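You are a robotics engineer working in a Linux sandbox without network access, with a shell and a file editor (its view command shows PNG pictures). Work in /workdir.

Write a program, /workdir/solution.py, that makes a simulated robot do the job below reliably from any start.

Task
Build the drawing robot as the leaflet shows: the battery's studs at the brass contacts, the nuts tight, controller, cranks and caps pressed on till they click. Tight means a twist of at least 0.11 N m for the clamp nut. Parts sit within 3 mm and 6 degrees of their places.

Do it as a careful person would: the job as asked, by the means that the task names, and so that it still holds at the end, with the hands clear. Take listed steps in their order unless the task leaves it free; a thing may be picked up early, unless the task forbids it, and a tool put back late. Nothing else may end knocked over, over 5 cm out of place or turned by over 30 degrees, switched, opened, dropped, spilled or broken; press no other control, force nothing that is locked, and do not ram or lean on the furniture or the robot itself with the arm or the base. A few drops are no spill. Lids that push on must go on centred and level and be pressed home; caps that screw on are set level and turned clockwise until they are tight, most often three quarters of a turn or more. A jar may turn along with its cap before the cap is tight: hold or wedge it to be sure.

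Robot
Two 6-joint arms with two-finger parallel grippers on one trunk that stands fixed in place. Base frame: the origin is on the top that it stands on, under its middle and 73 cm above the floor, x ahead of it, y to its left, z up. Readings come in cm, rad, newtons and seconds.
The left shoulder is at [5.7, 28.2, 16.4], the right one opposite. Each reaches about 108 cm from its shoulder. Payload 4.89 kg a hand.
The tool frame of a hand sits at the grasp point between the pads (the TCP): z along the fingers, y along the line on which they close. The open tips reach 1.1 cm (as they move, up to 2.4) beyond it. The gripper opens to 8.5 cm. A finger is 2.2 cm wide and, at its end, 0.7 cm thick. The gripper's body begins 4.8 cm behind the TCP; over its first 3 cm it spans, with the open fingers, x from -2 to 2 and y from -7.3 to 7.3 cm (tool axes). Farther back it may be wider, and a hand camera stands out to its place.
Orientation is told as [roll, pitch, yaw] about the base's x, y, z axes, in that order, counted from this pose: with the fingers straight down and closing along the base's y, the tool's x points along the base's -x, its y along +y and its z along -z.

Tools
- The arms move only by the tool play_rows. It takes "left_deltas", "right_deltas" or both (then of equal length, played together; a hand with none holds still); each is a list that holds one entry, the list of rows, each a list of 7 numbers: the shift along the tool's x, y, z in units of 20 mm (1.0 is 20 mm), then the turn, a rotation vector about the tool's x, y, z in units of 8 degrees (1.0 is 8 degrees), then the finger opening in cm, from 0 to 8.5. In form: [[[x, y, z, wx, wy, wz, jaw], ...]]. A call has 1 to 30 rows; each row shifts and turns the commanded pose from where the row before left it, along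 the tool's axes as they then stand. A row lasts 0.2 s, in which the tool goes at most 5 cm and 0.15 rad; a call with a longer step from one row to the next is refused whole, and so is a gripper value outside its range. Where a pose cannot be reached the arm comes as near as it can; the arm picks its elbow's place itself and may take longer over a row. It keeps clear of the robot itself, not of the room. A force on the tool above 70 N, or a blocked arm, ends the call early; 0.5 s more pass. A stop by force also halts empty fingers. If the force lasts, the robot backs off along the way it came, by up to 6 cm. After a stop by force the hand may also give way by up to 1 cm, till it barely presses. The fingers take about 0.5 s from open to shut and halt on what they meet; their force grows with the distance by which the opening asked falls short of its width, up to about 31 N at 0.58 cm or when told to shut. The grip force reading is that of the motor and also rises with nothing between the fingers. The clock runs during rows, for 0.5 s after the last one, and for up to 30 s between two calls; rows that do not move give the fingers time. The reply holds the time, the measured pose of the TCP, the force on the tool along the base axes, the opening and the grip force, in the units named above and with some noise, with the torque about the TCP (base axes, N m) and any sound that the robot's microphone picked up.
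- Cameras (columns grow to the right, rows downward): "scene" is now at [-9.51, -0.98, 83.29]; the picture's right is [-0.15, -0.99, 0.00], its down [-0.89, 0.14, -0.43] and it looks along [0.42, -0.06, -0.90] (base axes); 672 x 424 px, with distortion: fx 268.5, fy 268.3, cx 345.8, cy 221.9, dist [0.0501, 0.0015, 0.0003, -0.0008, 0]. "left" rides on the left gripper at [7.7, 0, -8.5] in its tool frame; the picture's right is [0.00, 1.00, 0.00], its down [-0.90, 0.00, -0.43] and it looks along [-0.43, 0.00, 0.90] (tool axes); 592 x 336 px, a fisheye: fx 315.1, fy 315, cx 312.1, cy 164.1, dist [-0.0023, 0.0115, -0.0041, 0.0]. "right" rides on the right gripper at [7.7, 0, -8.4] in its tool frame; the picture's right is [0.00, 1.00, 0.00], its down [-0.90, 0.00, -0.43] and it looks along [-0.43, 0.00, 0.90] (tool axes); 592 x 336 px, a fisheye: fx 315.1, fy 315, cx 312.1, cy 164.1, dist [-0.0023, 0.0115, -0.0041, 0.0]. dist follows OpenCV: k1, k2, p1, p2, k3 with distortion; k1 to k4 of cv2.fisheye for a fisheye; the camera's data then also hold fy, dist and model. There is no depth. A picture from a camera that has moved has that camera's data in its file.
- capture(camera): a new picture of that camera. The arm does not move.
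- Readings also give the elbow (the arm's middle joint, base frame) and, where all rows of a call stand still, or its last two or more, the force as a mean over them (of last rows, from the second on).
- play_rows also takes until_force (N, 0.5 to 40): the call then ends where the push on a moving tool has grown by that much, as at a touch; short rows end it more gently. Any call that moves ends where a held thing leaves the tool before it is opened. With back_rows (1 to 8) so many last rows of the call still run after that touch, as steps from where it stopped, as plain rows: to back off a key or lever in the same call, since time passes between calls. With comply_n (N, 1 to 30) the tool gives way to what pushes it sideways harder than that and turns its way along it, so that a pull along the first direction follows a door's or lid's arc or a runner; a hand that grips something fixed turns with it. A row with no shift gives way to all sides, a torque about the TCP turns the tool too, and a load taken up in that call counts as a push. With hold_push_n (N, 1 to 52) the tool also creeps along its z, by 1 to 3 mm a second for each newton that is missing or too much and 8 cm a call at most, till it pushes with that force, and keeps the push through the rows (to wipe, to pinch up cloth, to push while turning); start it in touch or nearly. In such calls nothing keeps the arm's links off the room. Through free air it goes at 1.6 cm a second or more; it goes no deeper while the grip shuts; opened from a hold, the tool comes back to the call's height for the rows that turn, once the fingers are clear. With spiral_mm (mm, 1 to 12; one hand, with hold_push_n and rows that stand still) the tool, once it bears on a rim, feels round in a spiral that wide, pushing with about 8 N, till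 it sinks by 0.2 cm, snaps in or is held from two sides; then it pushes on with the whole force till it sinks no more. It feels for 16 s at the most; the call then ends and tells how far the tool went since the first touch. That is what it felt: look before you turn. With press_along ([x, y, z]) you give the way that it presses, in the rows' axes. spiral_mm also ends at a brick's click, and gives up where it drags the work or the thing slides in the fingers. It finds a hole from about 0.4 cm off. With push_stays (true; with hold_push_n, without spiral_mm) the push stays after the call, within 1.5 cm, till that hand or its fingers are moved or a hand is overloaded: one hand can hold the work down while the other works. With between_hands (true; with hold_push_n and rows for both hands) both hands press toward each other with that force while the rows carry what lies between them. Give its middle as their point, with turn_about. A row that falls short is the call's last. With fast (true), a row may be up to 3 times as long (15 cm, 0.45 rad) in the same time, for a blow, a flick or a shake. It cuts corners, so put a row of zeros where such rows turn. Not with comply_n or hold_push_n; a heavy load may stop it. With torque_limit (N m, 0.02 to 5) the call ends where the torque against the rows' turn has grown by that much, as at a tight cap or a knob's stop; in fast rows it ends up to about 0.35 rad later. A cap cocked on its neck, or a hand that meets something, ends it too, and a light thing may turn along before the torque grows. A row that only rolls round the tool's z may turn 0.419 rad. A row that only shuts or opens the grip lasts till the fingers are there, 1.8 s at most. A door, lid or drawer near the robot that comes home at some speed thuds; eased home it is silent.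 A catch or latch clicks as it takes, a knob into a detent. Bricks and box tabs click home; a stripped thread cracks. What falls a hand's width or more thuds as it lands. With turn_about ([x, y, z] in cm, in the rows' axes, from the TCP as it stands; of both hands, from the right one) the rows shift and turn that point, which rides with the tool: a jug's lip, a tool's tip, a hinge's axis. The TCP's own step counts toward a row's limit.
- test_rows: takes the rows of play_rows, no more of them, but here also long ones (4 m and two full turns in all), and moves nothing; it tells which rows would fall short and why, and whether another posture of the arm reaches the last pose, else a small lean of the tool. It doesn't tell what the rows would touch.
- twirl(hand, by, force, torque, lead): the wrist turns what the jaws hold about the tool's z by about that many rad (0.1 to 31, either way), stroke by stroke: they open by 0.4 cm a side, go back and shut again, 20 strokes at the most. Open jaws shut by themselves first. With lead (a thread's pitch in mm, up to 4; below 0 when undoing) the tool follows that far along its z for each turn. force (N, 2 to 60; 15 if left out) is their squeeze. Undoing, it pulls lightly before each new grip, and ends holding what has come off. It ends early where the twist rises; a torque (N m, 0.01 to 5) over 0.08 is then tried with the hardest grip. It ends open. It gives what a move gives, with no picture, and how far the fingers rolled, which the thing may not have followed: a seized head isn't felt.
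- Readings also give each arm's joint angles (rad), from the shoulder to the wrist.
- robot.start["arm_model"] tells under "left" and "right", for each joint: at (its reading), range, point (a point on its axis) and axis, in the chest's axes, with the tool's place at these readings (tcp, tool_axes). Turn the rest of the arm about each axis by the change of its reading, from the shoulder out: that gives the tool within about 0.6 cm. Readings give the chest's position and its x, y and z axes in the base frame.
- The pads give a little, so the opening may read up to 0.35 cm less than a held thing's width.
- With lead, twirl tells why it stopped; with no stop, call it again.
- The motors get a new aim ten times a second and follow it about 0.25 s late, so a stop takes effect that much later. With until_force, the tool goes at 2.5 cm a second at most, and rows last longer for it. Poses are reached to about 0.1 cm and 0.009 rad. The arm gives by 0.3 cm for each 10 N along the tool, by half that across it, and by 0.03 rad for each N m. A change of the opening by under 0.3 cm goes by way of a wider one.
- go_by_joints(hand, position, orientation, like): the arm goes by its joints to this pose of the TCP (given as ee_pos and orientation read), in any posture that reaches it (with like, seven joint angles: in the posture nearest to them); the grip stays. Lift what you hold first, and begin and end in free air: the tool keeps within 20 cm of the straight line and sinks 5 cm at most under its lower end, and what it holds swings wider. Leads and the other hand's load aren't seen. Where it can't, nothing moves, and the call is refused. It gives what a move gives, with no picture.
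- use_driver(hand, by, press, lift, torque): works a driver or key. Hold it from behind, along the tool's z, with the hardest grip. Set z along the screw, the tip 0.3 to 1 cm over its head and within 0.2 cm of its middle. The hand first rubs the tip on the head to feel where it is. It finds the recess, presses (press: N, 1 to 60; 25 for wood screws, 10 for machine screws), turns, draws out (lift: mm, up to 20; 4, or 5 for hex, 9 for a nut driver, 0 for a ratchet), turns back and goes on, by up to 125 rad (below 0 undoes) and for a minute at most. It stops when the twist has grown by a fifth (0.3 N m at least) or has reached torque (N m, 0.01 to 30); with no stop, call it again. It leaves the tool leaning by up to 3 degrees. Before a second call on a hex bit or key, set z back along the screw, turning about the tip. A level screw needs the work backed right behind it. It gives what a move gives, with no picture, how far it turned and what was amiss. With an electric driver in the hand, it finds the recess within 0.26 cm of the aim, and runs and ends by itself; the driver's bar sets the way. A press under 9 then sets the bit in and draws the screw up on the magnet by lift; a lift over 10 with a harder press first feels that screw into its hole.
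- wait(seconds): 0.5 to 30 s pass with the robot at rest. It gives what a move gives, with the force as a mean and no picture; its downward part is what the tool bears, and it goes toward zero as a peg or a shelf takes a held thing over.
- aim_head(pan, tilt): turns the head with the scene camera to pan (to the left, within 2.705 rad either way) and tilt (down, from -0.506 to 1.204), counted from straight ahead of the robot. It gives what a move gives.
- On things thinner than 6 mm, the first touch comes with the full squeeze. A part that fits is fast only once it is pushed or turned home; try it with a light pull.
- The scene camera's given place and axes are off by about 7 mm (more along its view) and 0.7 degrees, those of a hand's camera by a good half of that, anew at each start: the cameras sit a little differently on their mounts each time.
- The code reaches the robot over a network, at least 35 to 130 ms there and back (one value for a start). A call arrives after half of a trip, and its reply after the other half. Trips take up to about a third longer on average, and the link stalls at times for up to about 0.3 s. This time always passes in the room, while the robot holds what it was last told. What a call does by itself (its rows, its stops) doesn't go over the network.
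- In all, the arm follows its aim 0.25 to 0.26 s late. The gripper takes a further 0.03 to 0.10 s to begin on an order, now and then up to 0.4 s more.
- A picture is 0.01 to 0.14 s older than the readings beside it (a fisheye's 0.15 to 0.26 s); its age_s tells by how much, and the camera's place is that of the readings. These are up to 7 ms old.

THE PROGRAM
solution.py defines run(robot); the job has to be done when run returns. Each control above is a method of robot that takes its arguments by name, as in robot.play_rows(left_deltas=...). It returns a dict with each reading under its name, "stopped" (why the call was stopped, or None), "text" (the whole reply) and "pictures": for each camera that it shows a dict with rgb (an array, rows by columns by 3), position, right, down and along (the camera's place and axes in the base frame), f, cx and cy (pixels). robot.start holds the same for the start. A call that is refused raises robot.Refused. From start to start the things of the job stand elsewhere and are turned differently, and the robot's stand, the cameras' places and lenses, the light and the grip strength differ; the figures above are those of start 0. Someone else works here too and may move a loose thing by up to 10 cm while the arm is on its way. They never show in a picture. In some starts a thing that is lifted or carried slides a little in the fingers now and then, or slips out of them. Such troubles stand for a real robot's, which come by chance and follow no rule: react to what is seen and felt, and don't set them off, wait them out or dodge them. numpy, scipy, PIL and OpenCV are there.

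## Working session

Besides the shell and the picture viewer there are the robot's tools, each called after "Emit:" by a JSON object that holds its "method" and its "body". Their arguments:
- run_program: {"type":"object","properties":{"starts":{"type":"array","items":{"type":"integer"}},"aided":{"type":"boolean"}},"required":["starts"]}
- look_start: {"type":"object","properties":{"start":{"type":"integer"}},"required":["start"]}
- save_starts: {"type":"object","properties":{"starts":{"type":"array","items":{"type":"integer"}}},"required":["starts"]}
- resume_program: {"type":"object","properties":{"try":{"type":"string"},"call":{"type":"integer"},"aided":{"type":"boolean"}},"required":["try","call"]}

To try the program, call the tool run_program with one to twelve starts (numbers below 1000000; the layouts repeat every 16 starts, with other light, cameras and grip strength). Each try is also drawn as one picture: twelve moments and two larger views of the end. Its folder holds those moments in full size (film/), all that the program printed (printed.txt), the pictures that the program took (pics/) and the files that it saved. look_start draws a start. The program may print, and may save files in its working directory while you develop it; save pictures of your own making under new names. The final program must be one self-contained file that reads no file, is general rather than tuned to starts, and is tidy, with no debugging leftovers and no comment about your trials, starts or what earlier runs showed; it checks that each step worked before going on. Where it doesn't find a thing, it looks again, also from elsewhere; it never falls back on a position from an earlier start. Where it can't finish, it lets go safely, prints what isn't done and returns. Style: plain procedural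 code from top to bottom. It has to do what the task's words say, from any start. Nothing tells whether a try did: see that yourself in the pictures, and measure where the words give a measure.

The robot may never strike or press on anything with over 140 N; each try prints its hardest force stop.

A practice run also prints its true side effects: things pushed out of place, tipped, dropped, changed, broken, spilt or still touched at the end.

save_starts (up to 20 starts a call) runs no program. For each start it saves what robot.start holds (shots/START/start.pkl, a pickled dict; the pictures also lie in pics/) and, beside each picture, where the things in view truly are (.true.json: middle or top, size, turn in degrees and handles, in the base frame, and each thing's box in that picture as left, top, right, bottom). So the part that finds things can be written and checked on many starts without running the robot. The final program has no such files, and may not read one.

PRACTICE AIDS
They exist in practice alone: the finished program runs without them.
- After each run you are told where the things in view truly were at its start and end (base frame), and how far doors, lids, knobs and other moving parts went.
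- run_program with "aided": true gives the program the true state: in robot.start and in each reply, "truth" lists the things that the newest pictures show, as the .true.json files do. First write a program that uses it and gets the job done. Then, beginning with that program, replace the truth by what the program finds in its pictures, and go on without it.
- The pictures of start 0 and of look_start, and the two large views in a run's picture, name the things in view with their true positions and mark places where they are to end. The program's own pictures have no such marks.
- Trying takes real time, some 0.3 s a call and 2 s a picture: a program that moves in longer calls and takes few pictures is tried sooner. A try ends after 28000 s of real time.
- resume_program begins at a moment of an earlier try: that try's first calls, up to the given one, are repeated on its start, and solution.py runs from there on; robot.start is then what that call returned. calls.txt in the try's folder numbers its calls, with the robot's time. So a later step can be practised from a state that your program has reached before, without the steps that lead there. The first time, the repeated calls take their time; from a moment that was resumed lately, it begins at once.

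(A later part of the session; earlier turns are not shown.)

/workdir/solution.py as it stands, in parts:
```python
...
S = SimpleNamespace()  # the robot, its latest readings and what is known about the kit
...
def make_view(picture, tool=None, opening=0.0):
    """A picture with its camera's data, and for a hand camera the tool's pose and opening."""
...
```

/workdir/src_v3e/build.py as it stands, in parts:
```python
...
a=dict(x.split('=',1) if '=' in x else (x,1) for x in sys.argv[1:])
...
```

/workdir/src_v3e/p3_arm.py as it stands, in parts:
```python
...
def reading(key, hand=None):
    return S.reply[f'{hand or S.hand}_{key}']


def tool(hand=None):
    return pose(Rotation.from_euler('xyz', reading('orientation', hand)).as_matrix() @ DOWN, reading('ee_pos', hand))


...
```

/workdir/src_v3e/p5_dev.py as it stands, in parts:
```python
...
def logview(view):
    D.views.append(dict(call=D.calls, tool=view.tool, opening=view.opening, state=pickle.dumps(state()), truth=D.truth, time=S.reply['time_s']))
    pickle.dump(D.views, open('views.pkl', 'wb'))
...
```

```bash
cd /workdir && sed -n 860,1260p solution.py
```

```text
            swept = [apply(M, points) for P, Q in zip([A] + across, across) for M in line(P, Q, step=1.0)]
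            if room(np.vstack(swept), [S.held]) > 0.7:
                return up + across + down
    return None


def can_follow(poses):
    """Asks the robot whether its arm could follow these poses."""
    rows = rows_to(poses[::-(len(poses) // 30 + 1)][::-1])
    text = S.robot.test_rows(**{f'{S.hand}_deltas': [rows]})['text']
    return 'short' not in text


def travel(goal, opening=None, then=()):
    """Goes to a pose in free air, if the poses that are to follow are in reach too. Returns whether it got there."""
    poses = route(goal, reading('opening') if opening is None else opening)
    if poses is None or not can_follow(poses + list(then)):
        return False
    S.jaw = S.jaw if opening is None else float(opening)
    play(poses + [goal])
    off = inv(goal) @ tool()
    return norm(off[:3, 3]) < 0.8 and norm(rotvec(off[:3, :3])) < 0.05


def settle(goal, point, within):
    """Corrects the tool's pose until a point that rides with it is where the goal puts it, or something resists."""
    for _ in range(6):
        off, turn = apply(goal, point) - apply(tool(), point), norm(rotvec(goal[:3, :3] @ tool()[:3, :3].T))
        if norm(off[:2]) < within and abs(off[2]) < 0.15 and turn < 0.009 or norm(reading('contact_force')) > 6:
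            break
        play(line(tool(), goal if turn > 0.007 else shifted(tool(), off)))


def lower(depth, force, step=0.5):
    """Goes straight down until the tool is pushed back with this force. Returns whether it was."""
    return play(line(tool(), shifted(tool(), -depth * UP), step=step), until_force=force)


def descend_to(M):
    """Goes across to the spot above a pose and down to it. Returns whether the way down was free."""
    above = shifted(M, UP * max(0, tool()[2, 3] - M[2, 3]))
    stopped = play(line(tool(), above) + line(above, M, step=0.5), until_force=4)
    return not stopped or tool()[2, 3] < M[2, 3] + 0.25


def look():
    """Takes a picture with the working hand's camera."""
    view = make_view(S.robot.capture(camera=S.hand)['pictures'][S.hand], tool(), max(0, reading('opening')))
    return view


def look_at(point, distance, slants=(90, 75, 60), bearings=range(0, 360, 30), unhidden=False):
    """Takes a picture of a point from the nearest side that the arm can reach; None where it reaches none.

    With unhidden, sides from which a known thing hides the point come last."""
    options, in_the_way = [], [(SHAPES[name], shifted(M, -point - 0.4 * UP)) for name, M in S.world.items() if unhidden]
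    for slant in np.radians(slants):
        for bearing in np.radians(bearings):
            R = rz(bearing) @ ry(slant - np.pi / 2) @ DOWN @ rz(np.pi / 2)
            goal = pose(R, point - distance * R[:, 2]) @ inv(CAMERA)
            q = reachable(goal)
            hand = apply(goal, hand_points(8.5))
            if q is not None and hand[:, 2].min() > CARRY and room(hand) > 2:
                hidden = np.mean(cast(in_the_way, -R[:, 2] + 0.06 * np.vstack([R.T[:2], -R.T[:2]]))[2] >= 0)
                options.append((np.abs(q - joints()).max() - 4 * slant + 9 * hidden, goal))
    for _, goal in sorted(options, key=lambda o: o[0])[:4]:
        if travel(goal, 8.5):
            return look()
    return None


# ---------------------------------------------------------------- getting to know the kit

def set_base(M):
    S.world['base'], S.world['mat'] = M, shifted(M, (MAT_TOP - PLATE_TOP) * UP)


def locate_kit():
    """Finds the base in the head camera's picture, and looks about if it is not in it."""
    pan, tilt = S.reply['head pan, tilt']
    picture = S.reply['pictures']['scene']
    for d_pan, d_tilt in ((0, 0), (0, -0.12), (-0.2, 0), (0.2, 0)):
        if d_pan or d_tilt:
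            S.robot.aim_head(pan=pan + d_pan, tilt=tilt + d_tilt)
            picture = S.robot.capture(camera='scene')['pictures']['scene']
        M = find_base(make_view(picture), (45, 0), 45)
        if M is not None:
            return set_base(M)
    raise RuntimeError('the base plate is not in sight')


def choose_arm():
    """The arm in front of the leaflet works; the other one folds its hand out of the way."""
    model = S.reply['arm_model']['right']
    S.foot, S.limits = np.add(model['point'][0], S.reply['chest position']), np.array(model['range'])[JOINTS]
    working, idle = sorted(('left', 'right'), key=lambda hand: apply(inv(S.world['base']) @ mirror(hand), S.foot)[1])
    start = joints(idle)
    ends = [arm_at(idle, start + (FOLDED - start) * t)[1] for t in np.linspace(0, 1, 11)]
    play([M for A, B in zip(ends, ends[1:]) for M in line(A, B)], idle)
    head_post = np.c_[np.linspace((0, 0, 0), (-8, 0, 80), 17), np.full(17, 3.5)]
    S.hand, S.rest_of_robot = working, np.vstack([arm_balls(idle, joints(idle)), head_post])


def fit_base(views, guess):
    """Fits the base's pose and the camera's seat to the pictures. Returns the share of the outline found."""
    for _ in range(2):
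        guess, share = fit(views, 'base', guess, (1, 1, 0, 0, 0, 0.05), (14, 8, 5, 3, 2), (0.4,) * 3 + (0.01,) * 3)
        set_base(guess)
    return share


def calibrate():
    """Looks at the base from all round and from both ends of the mat, to learn its exact pose and how the camera
    sits on the hand. Returns the pictures of the mat's ends."""
    views, centre = [], S.world['base'][:3, 3]
    outward = np.degrees(np.arctan2(*(centre - apply(mirror(S.hand), S.foot))[1::-1]))
    sweep = np.array([-135, -70, 0, 70, 135]) * (1 if S.hand == 'left' else -1) * (1 if joints()[5] > 0 else -1)
    for bearing in outward + sweep:
        view = look_at(centre, 21, (70,), (bearing,)) or look_at(centre, 23, (70,), (bearing - 25, bearing + 25))
        guess = view and (S.world['base'] if views else find_base(view, centre[:2], 4))
        if guess is not None:
            views.append(view)
            fit_base(views, guess)
    ends = [view for point in survey_points()[:2] for view in [look_at(point, 33) or look_at(point, 26)] if view]
    if len(views) < 3 or fit_base(views + ends, S.world['base']) < 0.5:
        raise RuntimeError('the base plate could not be measured')
    return ends


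def survey_points():
    """Spots on the mat to look at, its two ends first."""
    near_side = np.sign(apply(inv(S.world['mat']), tool()[:3, 3])[0])
    spots = [(24, -1), (-24, -1), (-14, 0), (-28, -8), (-28, 7), (14, 0), (28, 7), (28, -8), (0, -10)]
    return [apply(S.world['mat'], (x * near_side, y, 0)) for x, y in spots]


def spot_parts(views, names):
    """Enters these parts into the world, the best matches first, so that no two claim the same spot."""
    found = [(score, name, M) for name in names for view in views for score, M in find_part(view, name)]
    for score, name, M in sorted(found, key=lambda f: -f[0]):
        if score > 1.25 and name not in S.world and not taken(name, M):
            S.world[name] = M


def overviews():
    """Pictures of the spot where a part went missing, if one did, and then of the whole mat."""
    for point in [S.last_seen] * (S.last_seen is not None) + survey_points():
        view = look_at(point, 33) or look_at(point, 26)
        if view is not None:
            yield view


def survey(names):
    """Looks over the mat until these parts are found standing on it."""
    views = overviews()
    while (missing := [name for name in names if name not in S.world]) and (view := next(views, None)):
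        spot_parts([view], missing)


def recheck_loose_parts(view):
    """Finds again the waiting parts that a picture shows to have left their spots."""
    moved = [name for name, M in S.world.items() if name in PARTS and name not in S.done
             and in_full_view(view, name, M) and measure(view, name, M)[1] < 0.35]
    for name in moved:
        del S.world[name]
    spot_parts([view], moved)


def side_views(point):
    """Close pictures of a point from three sides."""
    ahead, aside = np.degrees(yaw_of(tool())) + 45, np.array([0, -20, 20, -40, 40])
    views = [look_at(point, 20, (62, 48), ahead + turn + aside, True)
             or look_at(point, 23, (70, 55), ahead + turn + 1.3 * aside, True) for turn in (0, 120, 240)]
    return [view for view in views if view]


def search(name):
    """Looks for a part that may lie anywhere and anyhow."""
    seen, tried, best = [], [], (0.45, None)
    for view in overviews():
        seen.append(view)
        recheck_loose_parts(view)
        for spot in strange_spots(view, name)[:3]:
            if best[0] < 0.62 and all(norm(spot - other) > 2 for other in tried):
                tried.append(spot)
                views = side_views(spot)
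                found = find_fallen(views + [view], name, spot)
                best = max(best, found, key=lambda f: f[0])
        if best[0] > 0.55:
            break
    else:
        spot_parts(seen, [name])
        if name in S.world:
            return
    P = best[1]
    if P is None:
        raise RuntimeError(f'the {name} was not found')
    standing = P[2, 2] > 0.99 and -0.5 < (apply(P, middle_of(name)) - middle_of(name))[2] - MAT_TOP < 0.35
    S.world[name] = flat(*P[:2, 3], MAT_TOP, yaw_of(P)) if standing else P


def forget(name, fallen=True):
    """Gives up what was known of a part's pose, so that it is looked for again."""
    S.last_seen, S.fallen = apply(S.world.pop(name), middle_of(name)), S.fallen or fallen


# ---------------------------------------------------------------- where each part belongs

def pin(colour):
    """The foot of a crank's pin."""
    return apply(S.world[f'{colour} crank'], (CRANK, 0, 1.0))


def place_of(name):
    """The pose in which a part is fitted, and how high above it the part can first touch something."""
    base, colour = S.world['base'], name.split()[0]
    side = 1 if colour in ('orange', 'second') else -1
    if name in ('tile', 'battery', 'controller', 'bar'):
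        x, y, z, lead = {'tile': (0, -5.59, 0, 0.45), 'battery': (6.6, -5.19, 0, 1.45),
                         'controller': (-6.6, -5.19, 0, 0.6), 'bar': (0, 7.25, 3.62, 1.72)}[name]
        return base @ flat(x, y, z), lead
    if 'servo' in name:
        return base @ flat(3 * side, 6.01, 0), 1.2
    if 'nut' in name:
        return base @ flat(6.1 * side, 7.25, 4.62), 0.72
    if 'crank' in name:
        shaft = apply(inv(base) @ S.world[f'{colour} servo'], (0, -1, 4.0))
        return base @ flat(*shaft, np.radians(-90 + 65 * side)), 0.85
    if name == 'spacer':
        return flat(*pin('orange')), 2.9
    if name == 'carriage':
        a, b = pin('blue'), pin('orange')
        half = (b - a)[:2] / 2
        middle = a[:2] + half + np.array([half[1], -half[0]]) * np.sqrt(LINK ** 2 / (half @ half) - 1)
        return flat(*middle, PLATE_TOP + 1.2), 0.1
    if 'link' in name:
        eye, neck = pin(colour) + UP * (colour == 'orange'), S.world['carriage'][:3, 3]
        way = (neck - eye)[:2]
        return flat(*(neck[:2] - way * LINK / norm(way)), eye[2], np.arctan2(way[1], way[0])), 2.3
    if name == 'pen':
        return flat(*S.world['carriage'][:3, 3]), 6.0
    return flat(*(pin(colour) + UP * (2 if colour == 'orange' else 1))), 0.7


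def turns_of(name):
    """The turns about the vertical that leave a part the same."""
    count = PARTS[name].alike or 24
    return wrap(np.arange(count) * 2 * np.pi / count)


def placings(name, G, least_room):
    """The poses in which a part, gripped at pose G, can be put in its place, best first."""
    part, (goal, lead), options = PARTS[name], place_of(name), []
    for turn in turns_of(name):
        P = goal @ flat(0, 0, 0, turn)
        q = joints_for(P @ inv(G))
        if q is not None and abs(q[5]) < 2.85:
            space = room(apply(P @ inv(G), hand_points(part.width + 0.2)), [name])
            cost = 2 * abs(turn) if part.alike else 0.3 * np.abs(q - joints()).max()
            options += [(cost + 3 * max(0, 1 - space), P)] * bool(space > least_room)
    for _, P in sorted(options, key=lambda o: o[0]):
        if wrist_clear(P @ inv(G)) and reachable(shifted(P @ inv(G), UP * (lead + 7))) is not None:
            yield P


# ---------------------------------------------------------------- picking up

def held_pose():
    return tool() @ S.grip


def holding():
    """Whether the part is still between the fingers; one that is not will be looked for."""
    if S.held and reading('opening') < 0.35:
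        S.last_seen, S.fallen, S.held = held_pose()[:3, 3] * [1, 1, 0] + 3 * UP, True, None
    return S.held is not None


def grasps(name, P):
    """Ways to grip a part that stands at pose P, best first: the tool's pose, and whether it can be fitted so."""
    part, options = PARTS[name], []
    opening = min(part.width + 1.6, 8.5)
    leans = [(0, 0)] + [(s * a, 0) for a in (7, 12, 18, 25, 33) for s in (-1, 1)]
    leans += [(0, s * a) for a in (6, 9, 13, 20) for s in (-1, 1) if part.alike]
    for yaw in yaw_of(P) + (part.across if part.alike else turns_of(name)):
        for pitch, roll in np.radians(leans):
            R = rz(yaw) @ DOWN @ ry(pitch) @ rx(roll)
            low = UP * (1.1 * abs(np.sin(pitch)) + (opening / 2 + 0.7) * abs(np.sin(roll)) * 0.8)
            M = pose(R, apply(P, part.grip) + low - R[:, 2] * finger_reach(part.width))
            q = joints_for(shifted(M, UP * (CARRY - MAT_TOP)))
            if q is not None:
                strain = 0.2 * np.abs(q - joints()).max() + 3 * max(0, 0.45 - q[2])
                options.append((8 * abs(pitch) + 8 * abs(roll) + 5 * bool(roll) + strain, M, not roll, False))
    while options:
        options.sort(key=lambda o: -o[0])
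        cost, M, direct, checked = options.pop()
        if checked:
            yield M, direct
        elif reachable(M) is not None and reachable(shifted(M, UP * (CARRY - MAT_TOP))) is not None:
            points = apply(M, hand_points(opening))
            space = room(points, [name, 'mat'])
            if space > 0.15 and points[20:, 2].min() > MAT_TOP + 0.3:
                goal = next(placings(name, inv(M) @ P, 0.08), None) if direct else None
                turn = abs(wrap(yaw_of(goal) - yaw_of(place_of(name)[0]))) if part.alike and goal is not None else 0
                cost += turn + 2 * max(0, 1.5 - space) + 5 * (direct and goal is None)
                options.append((cost, M, goal is not None, True))


def squared(name, G):
    """A part's pose in the tool's frame after the pads have centred it and turned it to lie flat on them."""
    part = PARTS[name]
    point, R = apply(G, part.grip), G[:3, :3]
    if part.alike:
        k = np.abs(R[1, :2]).argmax()
        R = R @ rz(np.arctan(R[1, 1] / R[1, 0]) if k == 0 else -np.arctan(R[1, 0] / R[1, 1]))
    return pose(R, point * [1, 0, 1] - R @ part.grip)


def measure_grip(view, lifted=True):
    """Measures how the part sits between the fingers. Returns the share of its outline that was found,
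    and whether it has slid far."""
    name, G = S.held, S.grip
    turn = 0.02 * (PARTS[name].alike > 0)
    G = G if turn else G @ flat(0, 0, 0, np.arctan2(-G[1, 0], G[1, 1]))
    P, pinched = view.tool @ G, np.rint(np.abs(G[1, :3]))
    M, share = fit([view], name, P, (0.04, 0.04, 0.06, 0.002, 0.002, turn))
    if lifted and share < 0.65:
        # The outline of a small part does not tell a slide along the line of sight, so only one downward is allowed.
        aside, tilt = (0.06, 0.03) if np.ptp(corners(SHAPES[name]), axis=0).max() < 2.5 else (0.4, 0.15)
        loose = (*np.where(pinched, 0.06, (aside, aside, 0.4)), *0.002 + tilt * pinched[:2], turn)
        fits = [fit([view], name, shifted(P, -z * UP), loose, (18, 12, 7, 4, 3, 2)) for z in (0, 0.7)]
        slid, better = max(fits, key=lambda f: f[1])
        if better > max(share + 0.3, 0.6):
            M, share = slid, better
    if share > 0.4:
        S.grip = inv(view.tool) @ M
    moved = inv(G) @ S.grip
    return share, share > 0.4 and (norm(moved[:3, 3]) > 0.7 or moved[2, 2] < np.cos(0.09))


def squeeze(width):
    """Shuts the fingers on a part. Returns whether they met anything.

    Fingers reach further down as they shut, so they first feel whether a wide part is there."""
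    if width > 4:
        set_jaw(width - 1.5)
        if reading('opening') < width - 1.3:
            return False
    set_jaw(0)
    return reading('opening') > max(0.35, 0.5 * width)


def pick(name):
    """Takes a part that stands on the mat. Returns whether it is held so that it can be fitted."""
    part, known = PARTS[name], S.world[name]
    opening = min(part.width + 1.6, 8.5)
    for M, direct in islice(grasps(name, known), 80):
        if travel(shifted(M, UP * (CARRY - MAT_TOP)), min(opening + 1, 8.5), [shifted(M, -0.3 * UP)]):
            break
    else:
        return pick_anyhow(name)
    view = look()
    P, share = measure(view, name, known)
    if share < 0.45 and not S.fallen:
        forget(name, False)
        spot_parts([view], [name])
        return False
    S.world[name] = P = P if share >= 0.45 else known
    if gap(P, known) > 0.6 or abs(wrap(yaw_of(P) - yaw_of(known))) > 0.1:
        return False
    S.jaw, M = opening, P @ inv(known) @ M
    if descend_to(M):
        settle(M, (0, 0, 2), 0.15)
        if squeeze(part.width) and -0.45 < reading('opening') - part.width < 0.25:
            S.held, S.grip = name, squared(name, inv(tool()) @ S.world.pop(name))
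            if name == 'pen':
                S.world['pen stand'] = P
            view = look()
            if measure_grip(view, lifted=False)[0] < 0.3 and part.alike and not S.fallen:
                let_go()
                forget(name)
                return False
            if name == 'battery':  # its studs show best from the hand
                S.grip = max((S.grip, end_for_end(name, S.grip)), key=lambda G: marking_seen(view, name, view.tool @ G))
            return direct
        set_jaw(opening)
    forget(name)
    return False


def attitude(body, axis, width):
    """How to hold the hand so that it sets a part down as nearly upright as can be, given the part's points and its
    own upward axis in the tool's frame. Returns a cost, and which way is then up in that frame."""
    hand, turn = hand_points(width + 0.6), Rotation.align_vectors([-UP], [axis])[0].as_rotvec()
    share = np.linspace(0, 1, 31)
    ups, lean = Rotation.from_rotvec(share[:, None] * turn).apply(axis), (1 - share) * norm(turn)
    fall = (body @ ups.T).min(0) - (hand @ ups.T - 0.7 * (hand[:, 2:] < 0)).min(0)
    cost = share * norm(turn) + 0.35 * np.maximum(fall, 0) + 0.2 * lean ** 2 + 9 * (lean > 1)
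    return cost.min(), ups[cost.argmin()]
```

```bash
cd /workdir && sed -n 1260,1656p solution.py
```

```text
def way_out(y):
    """The steepest way up from between two pads that close along y."""
    return (UP - y * y[2]) / norm(UP - y * y[2])


def any_grasps(name, P):
    """Ways to grip a part that lies anyhow, first those that let it be set upright: the tool's pose before and in
    the grip, the part's width there and the opening to come with."""
    body, axis = apply(P, surface(name)), P[:3, 2]
    point = apply(P, (*PARTS[name].grip[:2], 7.3 if name == 'pen' else middle_of(name)[2]))
    level = np.cross(axis, UP + 1e-6) / norm(np.cross(axis, UP + 1e-6))
    radial = Rotation.from_rotvec(np.outer(np.radians(range(0, 180, 30)), axis)).apply(level)
    options = []
    closings = P[:3, :3].T if PARTS[name].alike else [axis, *radial]
    pitches = np.radians((0, 15, -15, 30, -30, 42, -42, 53, -53, 62, -62, 70, -70))
    for y in [s * c for c in closings for s in (1, -1) if abs(c[2]) < 0.72]:
        for pitch, depth, aside in product(pitches, (0.9, 0.55, 0.25, 0), (0, 0.5, -0.5)):
            R = np.c_[np.cross(way_out(y), y), y, -way_out(y)] @ ry(pitch)
            X = (body - point) @ R
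            between = X[(np.abs(X[:, 0] - aside) < 1.2) & (X[:, 2] < depth)]
            width = np.ptp(between[:, 1]) if len(between) else 9
            if 0.7 < width < 7.4 and depth - between[:, 2].min() < 5.5:
                tcp = np.array([aside, between[:, 1].min() + width / 2, depth - finger_reach(width)])
                M, back = pose(R, point + R @ tcp), depth - between[:, 2].min() + 0.7
                cost = attitude(X - tcp, axis @ R, width)[0] + (depth == 0)
                cost += 0.2 * pitch ** 2 + 0.6 * abs(y[2]) + 0.02 * width + 0.1 * abs(aside) - 0.3 * depth
                options += [(cost + 0.2 * (1.6 - more), M, back, width, min(width + more, 8.5)) for more in (1.6, 0.8)]
    last_resort = []
    for _, M, back, width, opening in sorted(options, key=lambda o: o[0]):
        hand = np.vstack([hand_points(opening), hand_points(width)])
        if joints_for(M) is None or over_ground(apply(M, hand)) < 0.1:
            continue
        backed = (M @ flat(0, 0, -k) for k in np.arange(0, 10, 0.7))
        way_in = takewhile(lambda Q: room(apply(Q, hand), [name], False) > 0.1, backed)
        loaded = np.vstack([hand, apply(inv(M), body + 2 * UP)])
        before = next((Q for Q in way_in if norm(Q - M) >= back and room(apply(Q, loaded), [name]) > 0.1), None)
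        if before is None or not wrist_clear(M):
            continue
        if name == 'pen' and next(placings(name, inv(M) @ P, 0.5), None) is None:
            last_resort.append((before, M, width, opening))
        else:
            yield before, M, width, opening
    yield from last_resort


def pick_anyhow(name):
    """Takes a part that has fallen over, or onto something. Only the pen, which cannot stand, is fitted so."""
    for before, M, width, opening in islice(any_grasps(name, S.world[name]), 60):
        if travel(raised(before, opening), opening, [before, M]):
            break
    else:
        raise RuntimeError(f'the {name} lies where the hand cannot grip it')
    if descend_to(before):
        settle(before, (0, 0, 2), 0.1)
        play(line(tool(), M, 0.4), until_force=3)
        if squeeze(width):
            S.held, S.grip = name, inv(M) @ S.world.pop(name)
            out, low = shifted(tool(), 2.5 * way_out(M[:3, 1])), shifted(tool(), 0.6 * UP)
            covered = room(apply(out, moving_points(width)), [name]) < 0
            way = [low] + line(low, shifted(before, 0.6 * UP), 0.4) if covered else line(tool(), out, 0.4)
            stuck = play(way, until_force=9)
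            if holding() and stuck:
                let_go()
                forget(name)
            if S.held == 'pen':
                measure_grip(look())
            return S.held == 'pen'
        set_jaw(opening)
        play(line(tool(), before))
    forget(name)
    return False


def let_go():
    """Opens the fingers a little and draws them up from the part."""
    S.world[S.held], S.held = held_pose(), None
    set_jaw(reading('opening') + 0.6)
    clear = shifted(tool(), 3 * way_out(tool()[:3, 1]) * [1, 1, 0.3 if abs(tool()[2, 1]) > 0.6 else 1])
    play(line(tool(), clear) + line(clear, raised(clear, S.jaw)))


def set_down(name):
    """Lays the held part on a free spot of the mat, from which it can be gripped straight.

    The pen cannot stand; it is laid where the hand can take it either way round."""
    body, opening = apply(S.grip, surface(name)), reading('opening')
    up = -UP if name == 'pen' else attitude(body, S.grip[:3, 2], opening)[1]
    level = Rotation.align_vectors([UP], [tool()[:3, :3] @ up])[0].as_matrix() @ tool()[:3, :3]
    foot, mat, options = apply(mirror(S.hand), S.foot), S.world['mat'], []
    spots = [apply(mat, (x, y, 0)) for x in np.r_[-34:-13:2.5, 14:35:2.5] for y in np.linspace(-11, 11, 9)]
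    spots = [spot for spot in spots if room([spot], ['mat']) > 1.5]
    for turn, spot in product(np.radians(range(-150, 181, 30)), spots):
        R = rz(turn) @ level
        M = pose(R, spot - R @ body.mean(0) * [1, 1, 0] - UP * (body @ up).min())
        if joints_for(M) is not None and (np.abs(apply(inv(mat) @ M, body)[:, :2] - MAT_MIDDLE) < MAT_HALF - 2).all():
            options.append((abs(norm((foot - spot)[:2]) - 55) + 6 * abs(turn) + 0.3 * gap(M, tool()), M))
    for clear, (_, M) in product((3.5, 2.2, 1.2), sorted(options, key=lambda o: o[0])):
        hand = hand_points(min(opening + 2 * clear, 8.5))
        if room(apply(M, body), ['mat']) < clear or room(apply(M, hand), ['mat']) < clear / 3.5:
            continue
        handy = wrist_clear(M) and (name != 'pen' or wrist_clear(M @ flat(0, 0, 0, np.pi)))
        if handy and travel(raised(M, opening), None, [M]) and holding():
            lower(tool()[2, 3] - M[2, 3] + 2, 3)
            if holding():
                let_go()
                forget(name, S.world[name][2, 2] < 0.99 or name == 'pen')
        if not holding():
            return
    raise RuntimeError(f'there is no free spot for the {name}')


# ---------------------------------------------------------------- fitting

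def height_over(goal):
    return held_pose()[2, 3] - goal[2, 3]


def seated(goal, lead):
    return height_over(goal) < np.clip(0.55 * lead, 0.25, 0.5)


def clicked():
    return 'snap' in S.heard


def feel_for_hole(force):
    """Lets the robot feel round for the hole and push the part in."""
    play([tool()] * 2, hold_push_n=force, spiral_mm=4, press_along=[float(v) for v in -tool()[2, :3]])


def drop_in(goal, lead):
    """For parts that only have to slide into a frame or over the studs."""
    lower(lead + 0.9, 3)
    if holding() and not seated(goal, 0.7 * lead):
        feel_for_hole(8)
        if height_over(goal) > 0.15:
            lower(height_over(goal) + 0.3, 6, 0.25)
    return seated(goal, lead)


def press_on(goal, lead):
    """For parts that click."""
    lower(lead + 0.9, 3, 0.25)
    if holding() and not clicked():
        lower(lead + 0.9, 11, 0.15)
    if holding() and not clicked():
        feel_for_hole(25)
    if holding() and not clicked():
        lower(lead + 1.5, 32, 0.15)
    if holding() and clicked():
        lower(lead + 0.6, 6, 0.2)
    return clicked()


def screw_on(goal, lead):
    """Sets a nut on its stud and turns it until it is tight. One that jams before it is down is undone again."""
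    lower(lead + 0.9, 3, 0.25)
    feel_for_hole(6)
    if not holding() or norm((held_pose() - goal)[:2, 3]) > 0.45:
        return False
    turned = 0.0
    while turned < 60 and holding():
        S.reply = S.robot.twirl(hand=S.hand, by=24.0, force=15, torque=0.25, lead=0.8)
        turned += max(1.0, float(S.reply.get('fingers rolled', 0)))
        if 'torque asked for' in S.reply['text']:
            if turned > 20:
                return True
            S.reply = S.robot.twirl(hand=S.hand, by=-turned - 6, force=15, lead=-0.8)
            break
    set_jaw(0)
    return False


def hop_in(over, under, point):
    """Moves the held part from just over a peg or hole onto it; while it lands on the rim, tries a little aside.

    point, in the tool's frame, is the spot of the part that has to find the peg or hole."""
    for miss in [rz(2.4 * k) @ (r, 0, 0) for r, n in ((0, 2), (0.13, 6), (0.26, 10)) for k in range(n)]:
        settle(shifted(over, miss), point, 0.06)
        start = tool()
        touched = play(line(start, under @ inv(over) @ start, 0.15), until_force=2.5)
        if not holding():
            return False
        if not touched or (apply(tool(), point) - apply(under, point))[2] < 0.15:
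            return True
        play(line(tool(), start))
    return False


def thread_on(goal, lead):
    """For the spacer and the pen, which have little play."""
    over = shifted(goal, UP * (lead + 0.35)) @ inv(S.grip)
    if not hop_in(over, shifted(over, -UP * (2.0 if S.held == 'pen' else 1.3)), S.grip[:3, 3]):
        return False
    play(line(tool(), shifted(tool(), -UP * (height_over(goal) + 0.3)), 0.3), until_force=4, comply_n=2)
    return height_over(goal) < 0.7


def press_cap_on(goal, lead):
    """Sets a cap on its pin and presses it; if the pads cannot press it hard enough, the shut finger tips do."""
    over = shifted(goal, UP * (lead + 0.35)) @ inv(S.grip)
    if not hop_in(over, shifted(over, -0.85 * UP), S.grip[:3, 3]):
        return False
    lower(height_over(goal) + 0.6, 10, 0.15)
    if holding() and not clicked():
        name, R = S.held, tool()[:3, :3]
        let_go()
        M = pose(R, apply(goal, (0, 0, 3.6)) - R[:, 2] * finger_reach(0.6))
        S.jaw = 0.6
        play(line(tool(), M) + [M] * 2)
        for force in (12, 20):
            if not clicked():
                lower(tool()[2, 3] - M[2, 3] + 3.3, force, 0.2)
        play(line(tool(), raised(shifted(tool(), 3 * UP), S.jaw)))
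        if not clicked():
            forget(name)
    return clicked()


def hang_link(goal, lead):
    """Tilts the link to put its large eye on the loose carriage first, and then its small eye on the pin."""
    pin_top, neck_top = goal[2, 3] + 1.9, S.world['carriage'][2, 3] + 6
    to_large_eye, foot = pose(p=(LINK, 0, 0)), pin(S.held.split()[0])
    large, small = apply(S.grip, (LINK, 0, 0)), S.grip[:3, 3]

    def tilted(z_large, z_small):
        eye = shifted(goal @ to_large_eye, UP * (z_large - goal[2, 3]))
        return eye @ pose(ry((z_small - z_large) / LINK)) @ inv(to_large_eye) @ inv(S.grip)

    if not hop_in(tilted(neck_top + 0.4, pin_top + 1.1), tilted(neck_top - 0.5, pin_top + 0.25), large):
        return False
    way = (apply(tool(), large) - foot)[:2]
    aim = pose(p=foot) @ flat(0, 0, 0, wrap(np.arctan2(way[1], way[0]) - yaw_of(goal))) @ pose(p=-foot)
    over, under = tilted(neck_top - 0.5, pin_top + 0.25), tilted(neck_top - 0.65, pin_top - 0.5)
    over, under = (aim @ shifted(M, (foot - apply(M, small)) * [1, 1, 0]) for M in (over, under))
    if not hop_in(over, under, small):
        return False
    P = held_pose()
    play(line(tool(), flat(*P[:2, 3], goal[2, 3] + 0.4, yaw_of(P)) @ inv(S.grip), 0.15), until_force=4)
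    lower(height_over(goal) + 0.3, 4, 0.25)
    return height_over(goal) < 0.7


def fit_part(name, fussy):
    """Carries the held part to its place, fits it and lets it go. Returns whether it went home.

    With fussy, a part that has slid far in the fingers is not tried on, so that it can be gripped afresh."""
    lead = place_of(name)[1]
    for goal in islice(placings(name, S.grip, -0.15), 8):
        M = goal @ inv(S.grip)
        if travel(raised(shifted(M, UP * (lead + 1.2)), PARTS[name].width), None, [M]) or not holding():
            break
    else:
        return False
    method = {'nut': screw_on, 'link': hang_link, 'pen': thread_on, 'spacer': thread_on, 'cap': press_cap_on,
              'controller': press_on, 'crank': press_on}.get(name.split()[-1], drop_in)
    for turn in (0,) if method in (hang_link, press_cap_on) or name == 'spacer' else (0, 0.012, -0.012):
        share, slid = measure_grip(look()) if holding() else (1, False)
        if share < 0.4 and reachable(shifted(tool(), 5 * UP)) is not None:
            play(line(tool(), shifted(tool(), 5 * UP), 2.5))
            share, slid = measure_grip(look()) if holding() else (1, False)
        if not holding() or fussy and (slid or turn and share < 0.5):
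            break
        S.heard, M = '', shifted(goal @ flat(0, 0, 0, turn) @ inv(S.grip), UP * (lead + 0.35))
        if method is not hang_link and descend_to(M):
            settle(M, S.grip[:3, 3], 0.07)
        if holding() and method(goal, lead):
            if holding():
                let_go()
            S.world.setdefault(name, goal)
            return True
        if holding():
            play(line(tool(), shifted(M, 0.9 * UP), 0.5), until_force=12)
    return False


def views_round(point):
    """Pictures of a point on the base from where the hand is and from two sides."""
    S.jaw = 5
    play([tool()] * 2)
    views, ahead = [look()], np.degrees(yaw_of(tool())) + 45
    for bearings in ((0, 15, -15, 180), (90, 75, 105, 270)):
        sides = ahead + np.array(bearings)
        views.append(look_at(point + 2 * UP, 17, (58,), sides) or look_at(point + 2 * UP, 22, (62,), sides))
    return [view for view in views if view]


def check_part(name):
    """Looks whether a part that was let go is in its place, and notes where exactly. A click or a tight thread
    has already told as much."""
    goal, was, kind = place_of(name)[0], S.world[name], name.split()[-1]
    views = views_round(was[:3, 3])
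    guess = flat(*was[:2, 3], goal[2, 3], yaw_of(was))
    M, share = fit(views, name, guess, (0.3, 0.3, 0, 0, 0, 0.05 * (PARTS[name].alike > 0)))
    if kind in ('controller', 'nut', 'crank', 'cap'):
        S.world[name] = M if kind == 'crank' and share > 0.35 else goal
        return True
    if share < 0.4:
        forget(name)
        search(name)
        M = S.world[name]
    S.world[name] = flat(*M[:2, 3], goal[2, 3], yaw_of(M)) if kind in ('carriage', 'link') else goal
    coupled = kind != 'link' or gap(M @ flat(LINK, 0, 0), follow_carriage(views)) < 0.5
    if coupled and gap(M, goal) < 0.45 and M[2, 2] > 0.995 and abs(M[2, 3] - goal[2, 3]) < 0.35:
        return True
    forget(name)
    return False


def follow_carriage(views):
    """Notes where the carriage stands now."""
    M, share = fit(views, 'carriage', S.world['carriage'], (0.5, 0.5, 0, 0, 0, 0), (16, 9, 5, 3, 2))
    if share > 0.4:
        S.world['carriage'] = M
    return S.world['carriage']


# ---------------------------------------------------------------- the job

def learn_kit():
    """Measures the base and finds the parts; each nut is given to the stud nearest to it."""
    locate_kit()
    choose_arm()
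    spot_parts(calibrate(), PARTS)
    survey(PARTS)
    nuts = [name for name in PARTS if 'nut' in name and name in S.world]
    S.world.update(zip(nuts, sorted((S.world[name] for name in nuts), key=lambda M: gap(M, place_of('first nut')[0]))))


def mount_part(name):
    """Finds, takes, fits and checks one part, and starts over from wherever the part is when something fails."""
    tried = False
    for attempt in range(14):
        S.fallen = S.fallen or attempt > 3
        if not S.fallen:
            survey([name])
        if name not in S.world:
            search(name)
        standing = S.world[name][2, 2] > 0.999 and abs(S.world[name][2, 3] - MAT_TOP) < 0.01
        if tried and standing and 'link' in name:
            tried = False
            if 'orange' in name:
                follow_carriage(views_round(S.world['carriage'][:3, 3]))
            elif not check_part('carriage'):
                mount_part('carriage')
        if pick(name) if standing else pick_anyhow(name):
            tried = True
            if fit_part(name, attempt < 8 and name != 'pen') and check_part(name):
                return
        if holding():
            set_down(name)
    raise RuntimeError(f'the {name} could not be fitted')


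def centre_pen():
    """The linkage has some play. Two pinches at right angles bring the pen to the middle of the tile."""
    middle = shifted(place_of('tile')[0], 1.2 * UP)
    for turn in (0, np.pi / 2):
        pinches = [middle @ pose(rz(turn + half) @ DOWN, (0, 0, 6.7 + finger_reach(1))) for half in (0, np.pi)]
        for M in sorted(filter(wrist_clear, pinches), key=lambda M: np.abs(joints_for(M) - joints()).max()):
            if travel(shifted(M, 4 * UP), 3, [M]) and descend_to(M):
                settle(M, (0, 0, 2), 0.05)
                set_jaw(0)
                set_jaw(3)
                play(line(tool(), shifted(tool(), 4 * UP)))
                break
    if gap(follow_carriage(views_round(middle[:3, 3])), middle) > 0.3:
        print('The pen stands more than 3 mm off the middle of the tile.')


def withdraw():
    """Lays down what the hand still holds and takes the hand up, clear of everything."""
    if holding():
        try:
            set_down(S.held)
        except RuntimeError:
            lower(tool()[2, 3] - MAT_TOP, 3)
            let_go()
    play(list(takewhile(lambda M: reachable(M, 0) is not None, line(tool(), raised(tool(), S.jaw, 20), 2))))


def run(robot):
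    S.robot, S.reply, S.mount, S.world, S.done = robot, robot.start, np.eye(4), {}, []
    S.hand, S.held, S.jaw, S.heard, S.last_seen, S.fallen = None, None, 8.5, '', None, False
    try:
        learn_kit()
        for name in PARTS:
            S.last_seen, S.fallen = None, False
            mount_part(name)
            S.done.append(name)
        centre_pen()
    except Exception as trouble:
        undone = [f'fitting the {name}' for name in PARTS if name not in S.done] + ['centring the pen']
        print(f'Stopped: {trouble}. Not done: {", ".join(undone)}.')
    if S.hand:
        withdraw()
```

```bash
cd /workdir/src && grep -n -A6 '^def look():' p3_arm.py; tail -c 200 p2_vision.py | cat -A | tail -4; head -3 p3_arm.py | cat -A; cat build.py
```

```text
225:def look():
226-    """Takes a picture with the working hand's camera."""
227-    view = make_view(S.robot.capture(camera=S.hand)['pictures'][S.hand], tool(), max(0, reading('opening')))
228-    logview(view)  #D
229-    return view
230-
231-
+ bonus + 0.02 * M[2, 2], M))$
    S.dbg = sorted([(round(float(f[0]), 2), int(np.degrees(np.arccos(np.clip(f[1][2, 2], -1, 1))))) for f in found])[::-1]  #D$
    return max(found, key=lambda f: f[0])$
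$
# ---------------------------------------------------------------- the arms$
$
JOINTS = [0, 1, 3, 4, 5, 6]  # the readings hold a seventh joint that does not move$
import sys,base64,glob,re
# usage: build.py [final] [exp=exp1.py] [stop=name] [resume=runs/xxx:call]
a=dict(x.split('=',1) if '=' in x else (x,1) for x in sys.argv[1:])
s=''.join(open('/workdir/src/'+f).read() for f in ('p1_head.py','p2_vision.py','p3_arm.py','p4_job.py'))
if 'final' in a:
    s=''.join(l for l in s.splitlines(True) if not l.rstrip().endswith('#D')).replace('  #F\n','\n')
else:
    s=''.join(l for l in s.splitlines(True) if not l.rstrip().endswith('#F'))
    s+=open('/workdir/src/p5_dev.py').read()+'STOP_AFTER=%r\n'%a.get('stop')
    if 'resume' in a:
        d,c=a['resume'].split(':'); s+='RESUME=(%s,%r)\n'%(c,base64.b64encode(open(f'/workdir/runs/{d}/cp_{c}.pkl','rb').read()))
    else: s+='RESUME=None\n'
    if 'exp' in a: s+=open('/workdir/src/'+a['exp']).read()
open('/workdir/solution.py','w').write(s); compile(s,'s','exec'); print(len(s.splitlines()),'lines')
```

```bash
cd /workdir/src && python3 - <<'E'
p='p3_arm.py'; s=open(p).read()
s=s.replace("""    view = make_view(S.robot.capture(camera=S.hand)['pictures'][S.hand], tool(), max(0, reading('opening')))
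    logview(view)  #D
    return view
""","""    return make_view(S.robot.capture(camera=S.hand)['pictures'][S.hand], tool(), max(0, reading('opening')))  #F
    view = make_view(S.robot.capture(camera=S.hand)['pictures'][S.hand], tool(), max(0, reading('opening')))  #D
    logview(view)  #D
    return view  #D
""")
s='\n'+s
open(p,'w').write(s)
E
python3 build.py final && cd /workdir && python3 - <<'E'
import re,ast
s=open('solution.py').read()
L=s.split('\n')
print('max len',max(map(len,L)))
# blank line checks around top-level defs and section headers
for i,l in enumerate(L):
    if l.startswith('def ') and not (L[i-1]=='' and (L[i-2]=='' or L[i-2].startswith('# ---'))): print('def spacing',i+1,l)
    if l.startswith('# ---') and not (L[i-1]=='' and L[i-2]==''): print('hdr spacing',i+1)
    if l.rstrip()!=l: print('trailing',i+1)
if '\n\n\n\n' in s: print('3 blanks')
t=ast.parse(s)
names={n.id for n in ast.walk(t) if isinstance(n,ast.Name) and isinstance(n.ctx,ast.Load)}
for n in t.body:
    if isinstance(n,ast.FunctionDef) and n.name not in names: print('unused',n.name)
import builtins
stored={n.id for n in ast.walk(t) if isinstance(n,ast.Name) and isinstance(n.ctx,ast.Store)}|{n.name for n in ast.walk(t) if isinstance(n,ast.FunctionDef)}|{a.arg for n in ast.walk(t) if isinstance(n,ast.arguments) for a in n.args+n.kwonlyargs+([n.kwarg] if n.kwarg else [])+([n.vararg] if n.vararg else [])}|{(a.asname or a.name) for n in ast.walk(t) if isinstance(n,(ast.Import,ast.ImportFrom)) for a in n.names}|{n.name for n in ast.walk(t) if isinstance(n,ast.ExceptHandler)}
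print('undefined',names-stored-set(dir(builtins)))
E
grep -n -A3 '^def look():' solution.py; md5sum solution.py; cp solution.py /workdir/final_v1.py; python3 -c "
for s in (500,503,505,506,507,509,510,511,513,514,515,517): print(s,s%16,end='; ')"
```

```text
1656 lines
max len 120
unused run
undefined set()
906:def look():
907-    """Takes a picture with the working hand's camera."""
908-    return make_view(S.robot.capture(camera=S.hand)['pictures'][S.hand], tool(), max(0, reading('opening')))
909-
c6c8bbb7346550e4fa2f868e8655e6a4  solution.py
500 4; 503 7; 505 9; 506 10; 507 11; 509 13; 510 14; 511 15; 513 1; 514 2; 515 3; 517 5; 
```

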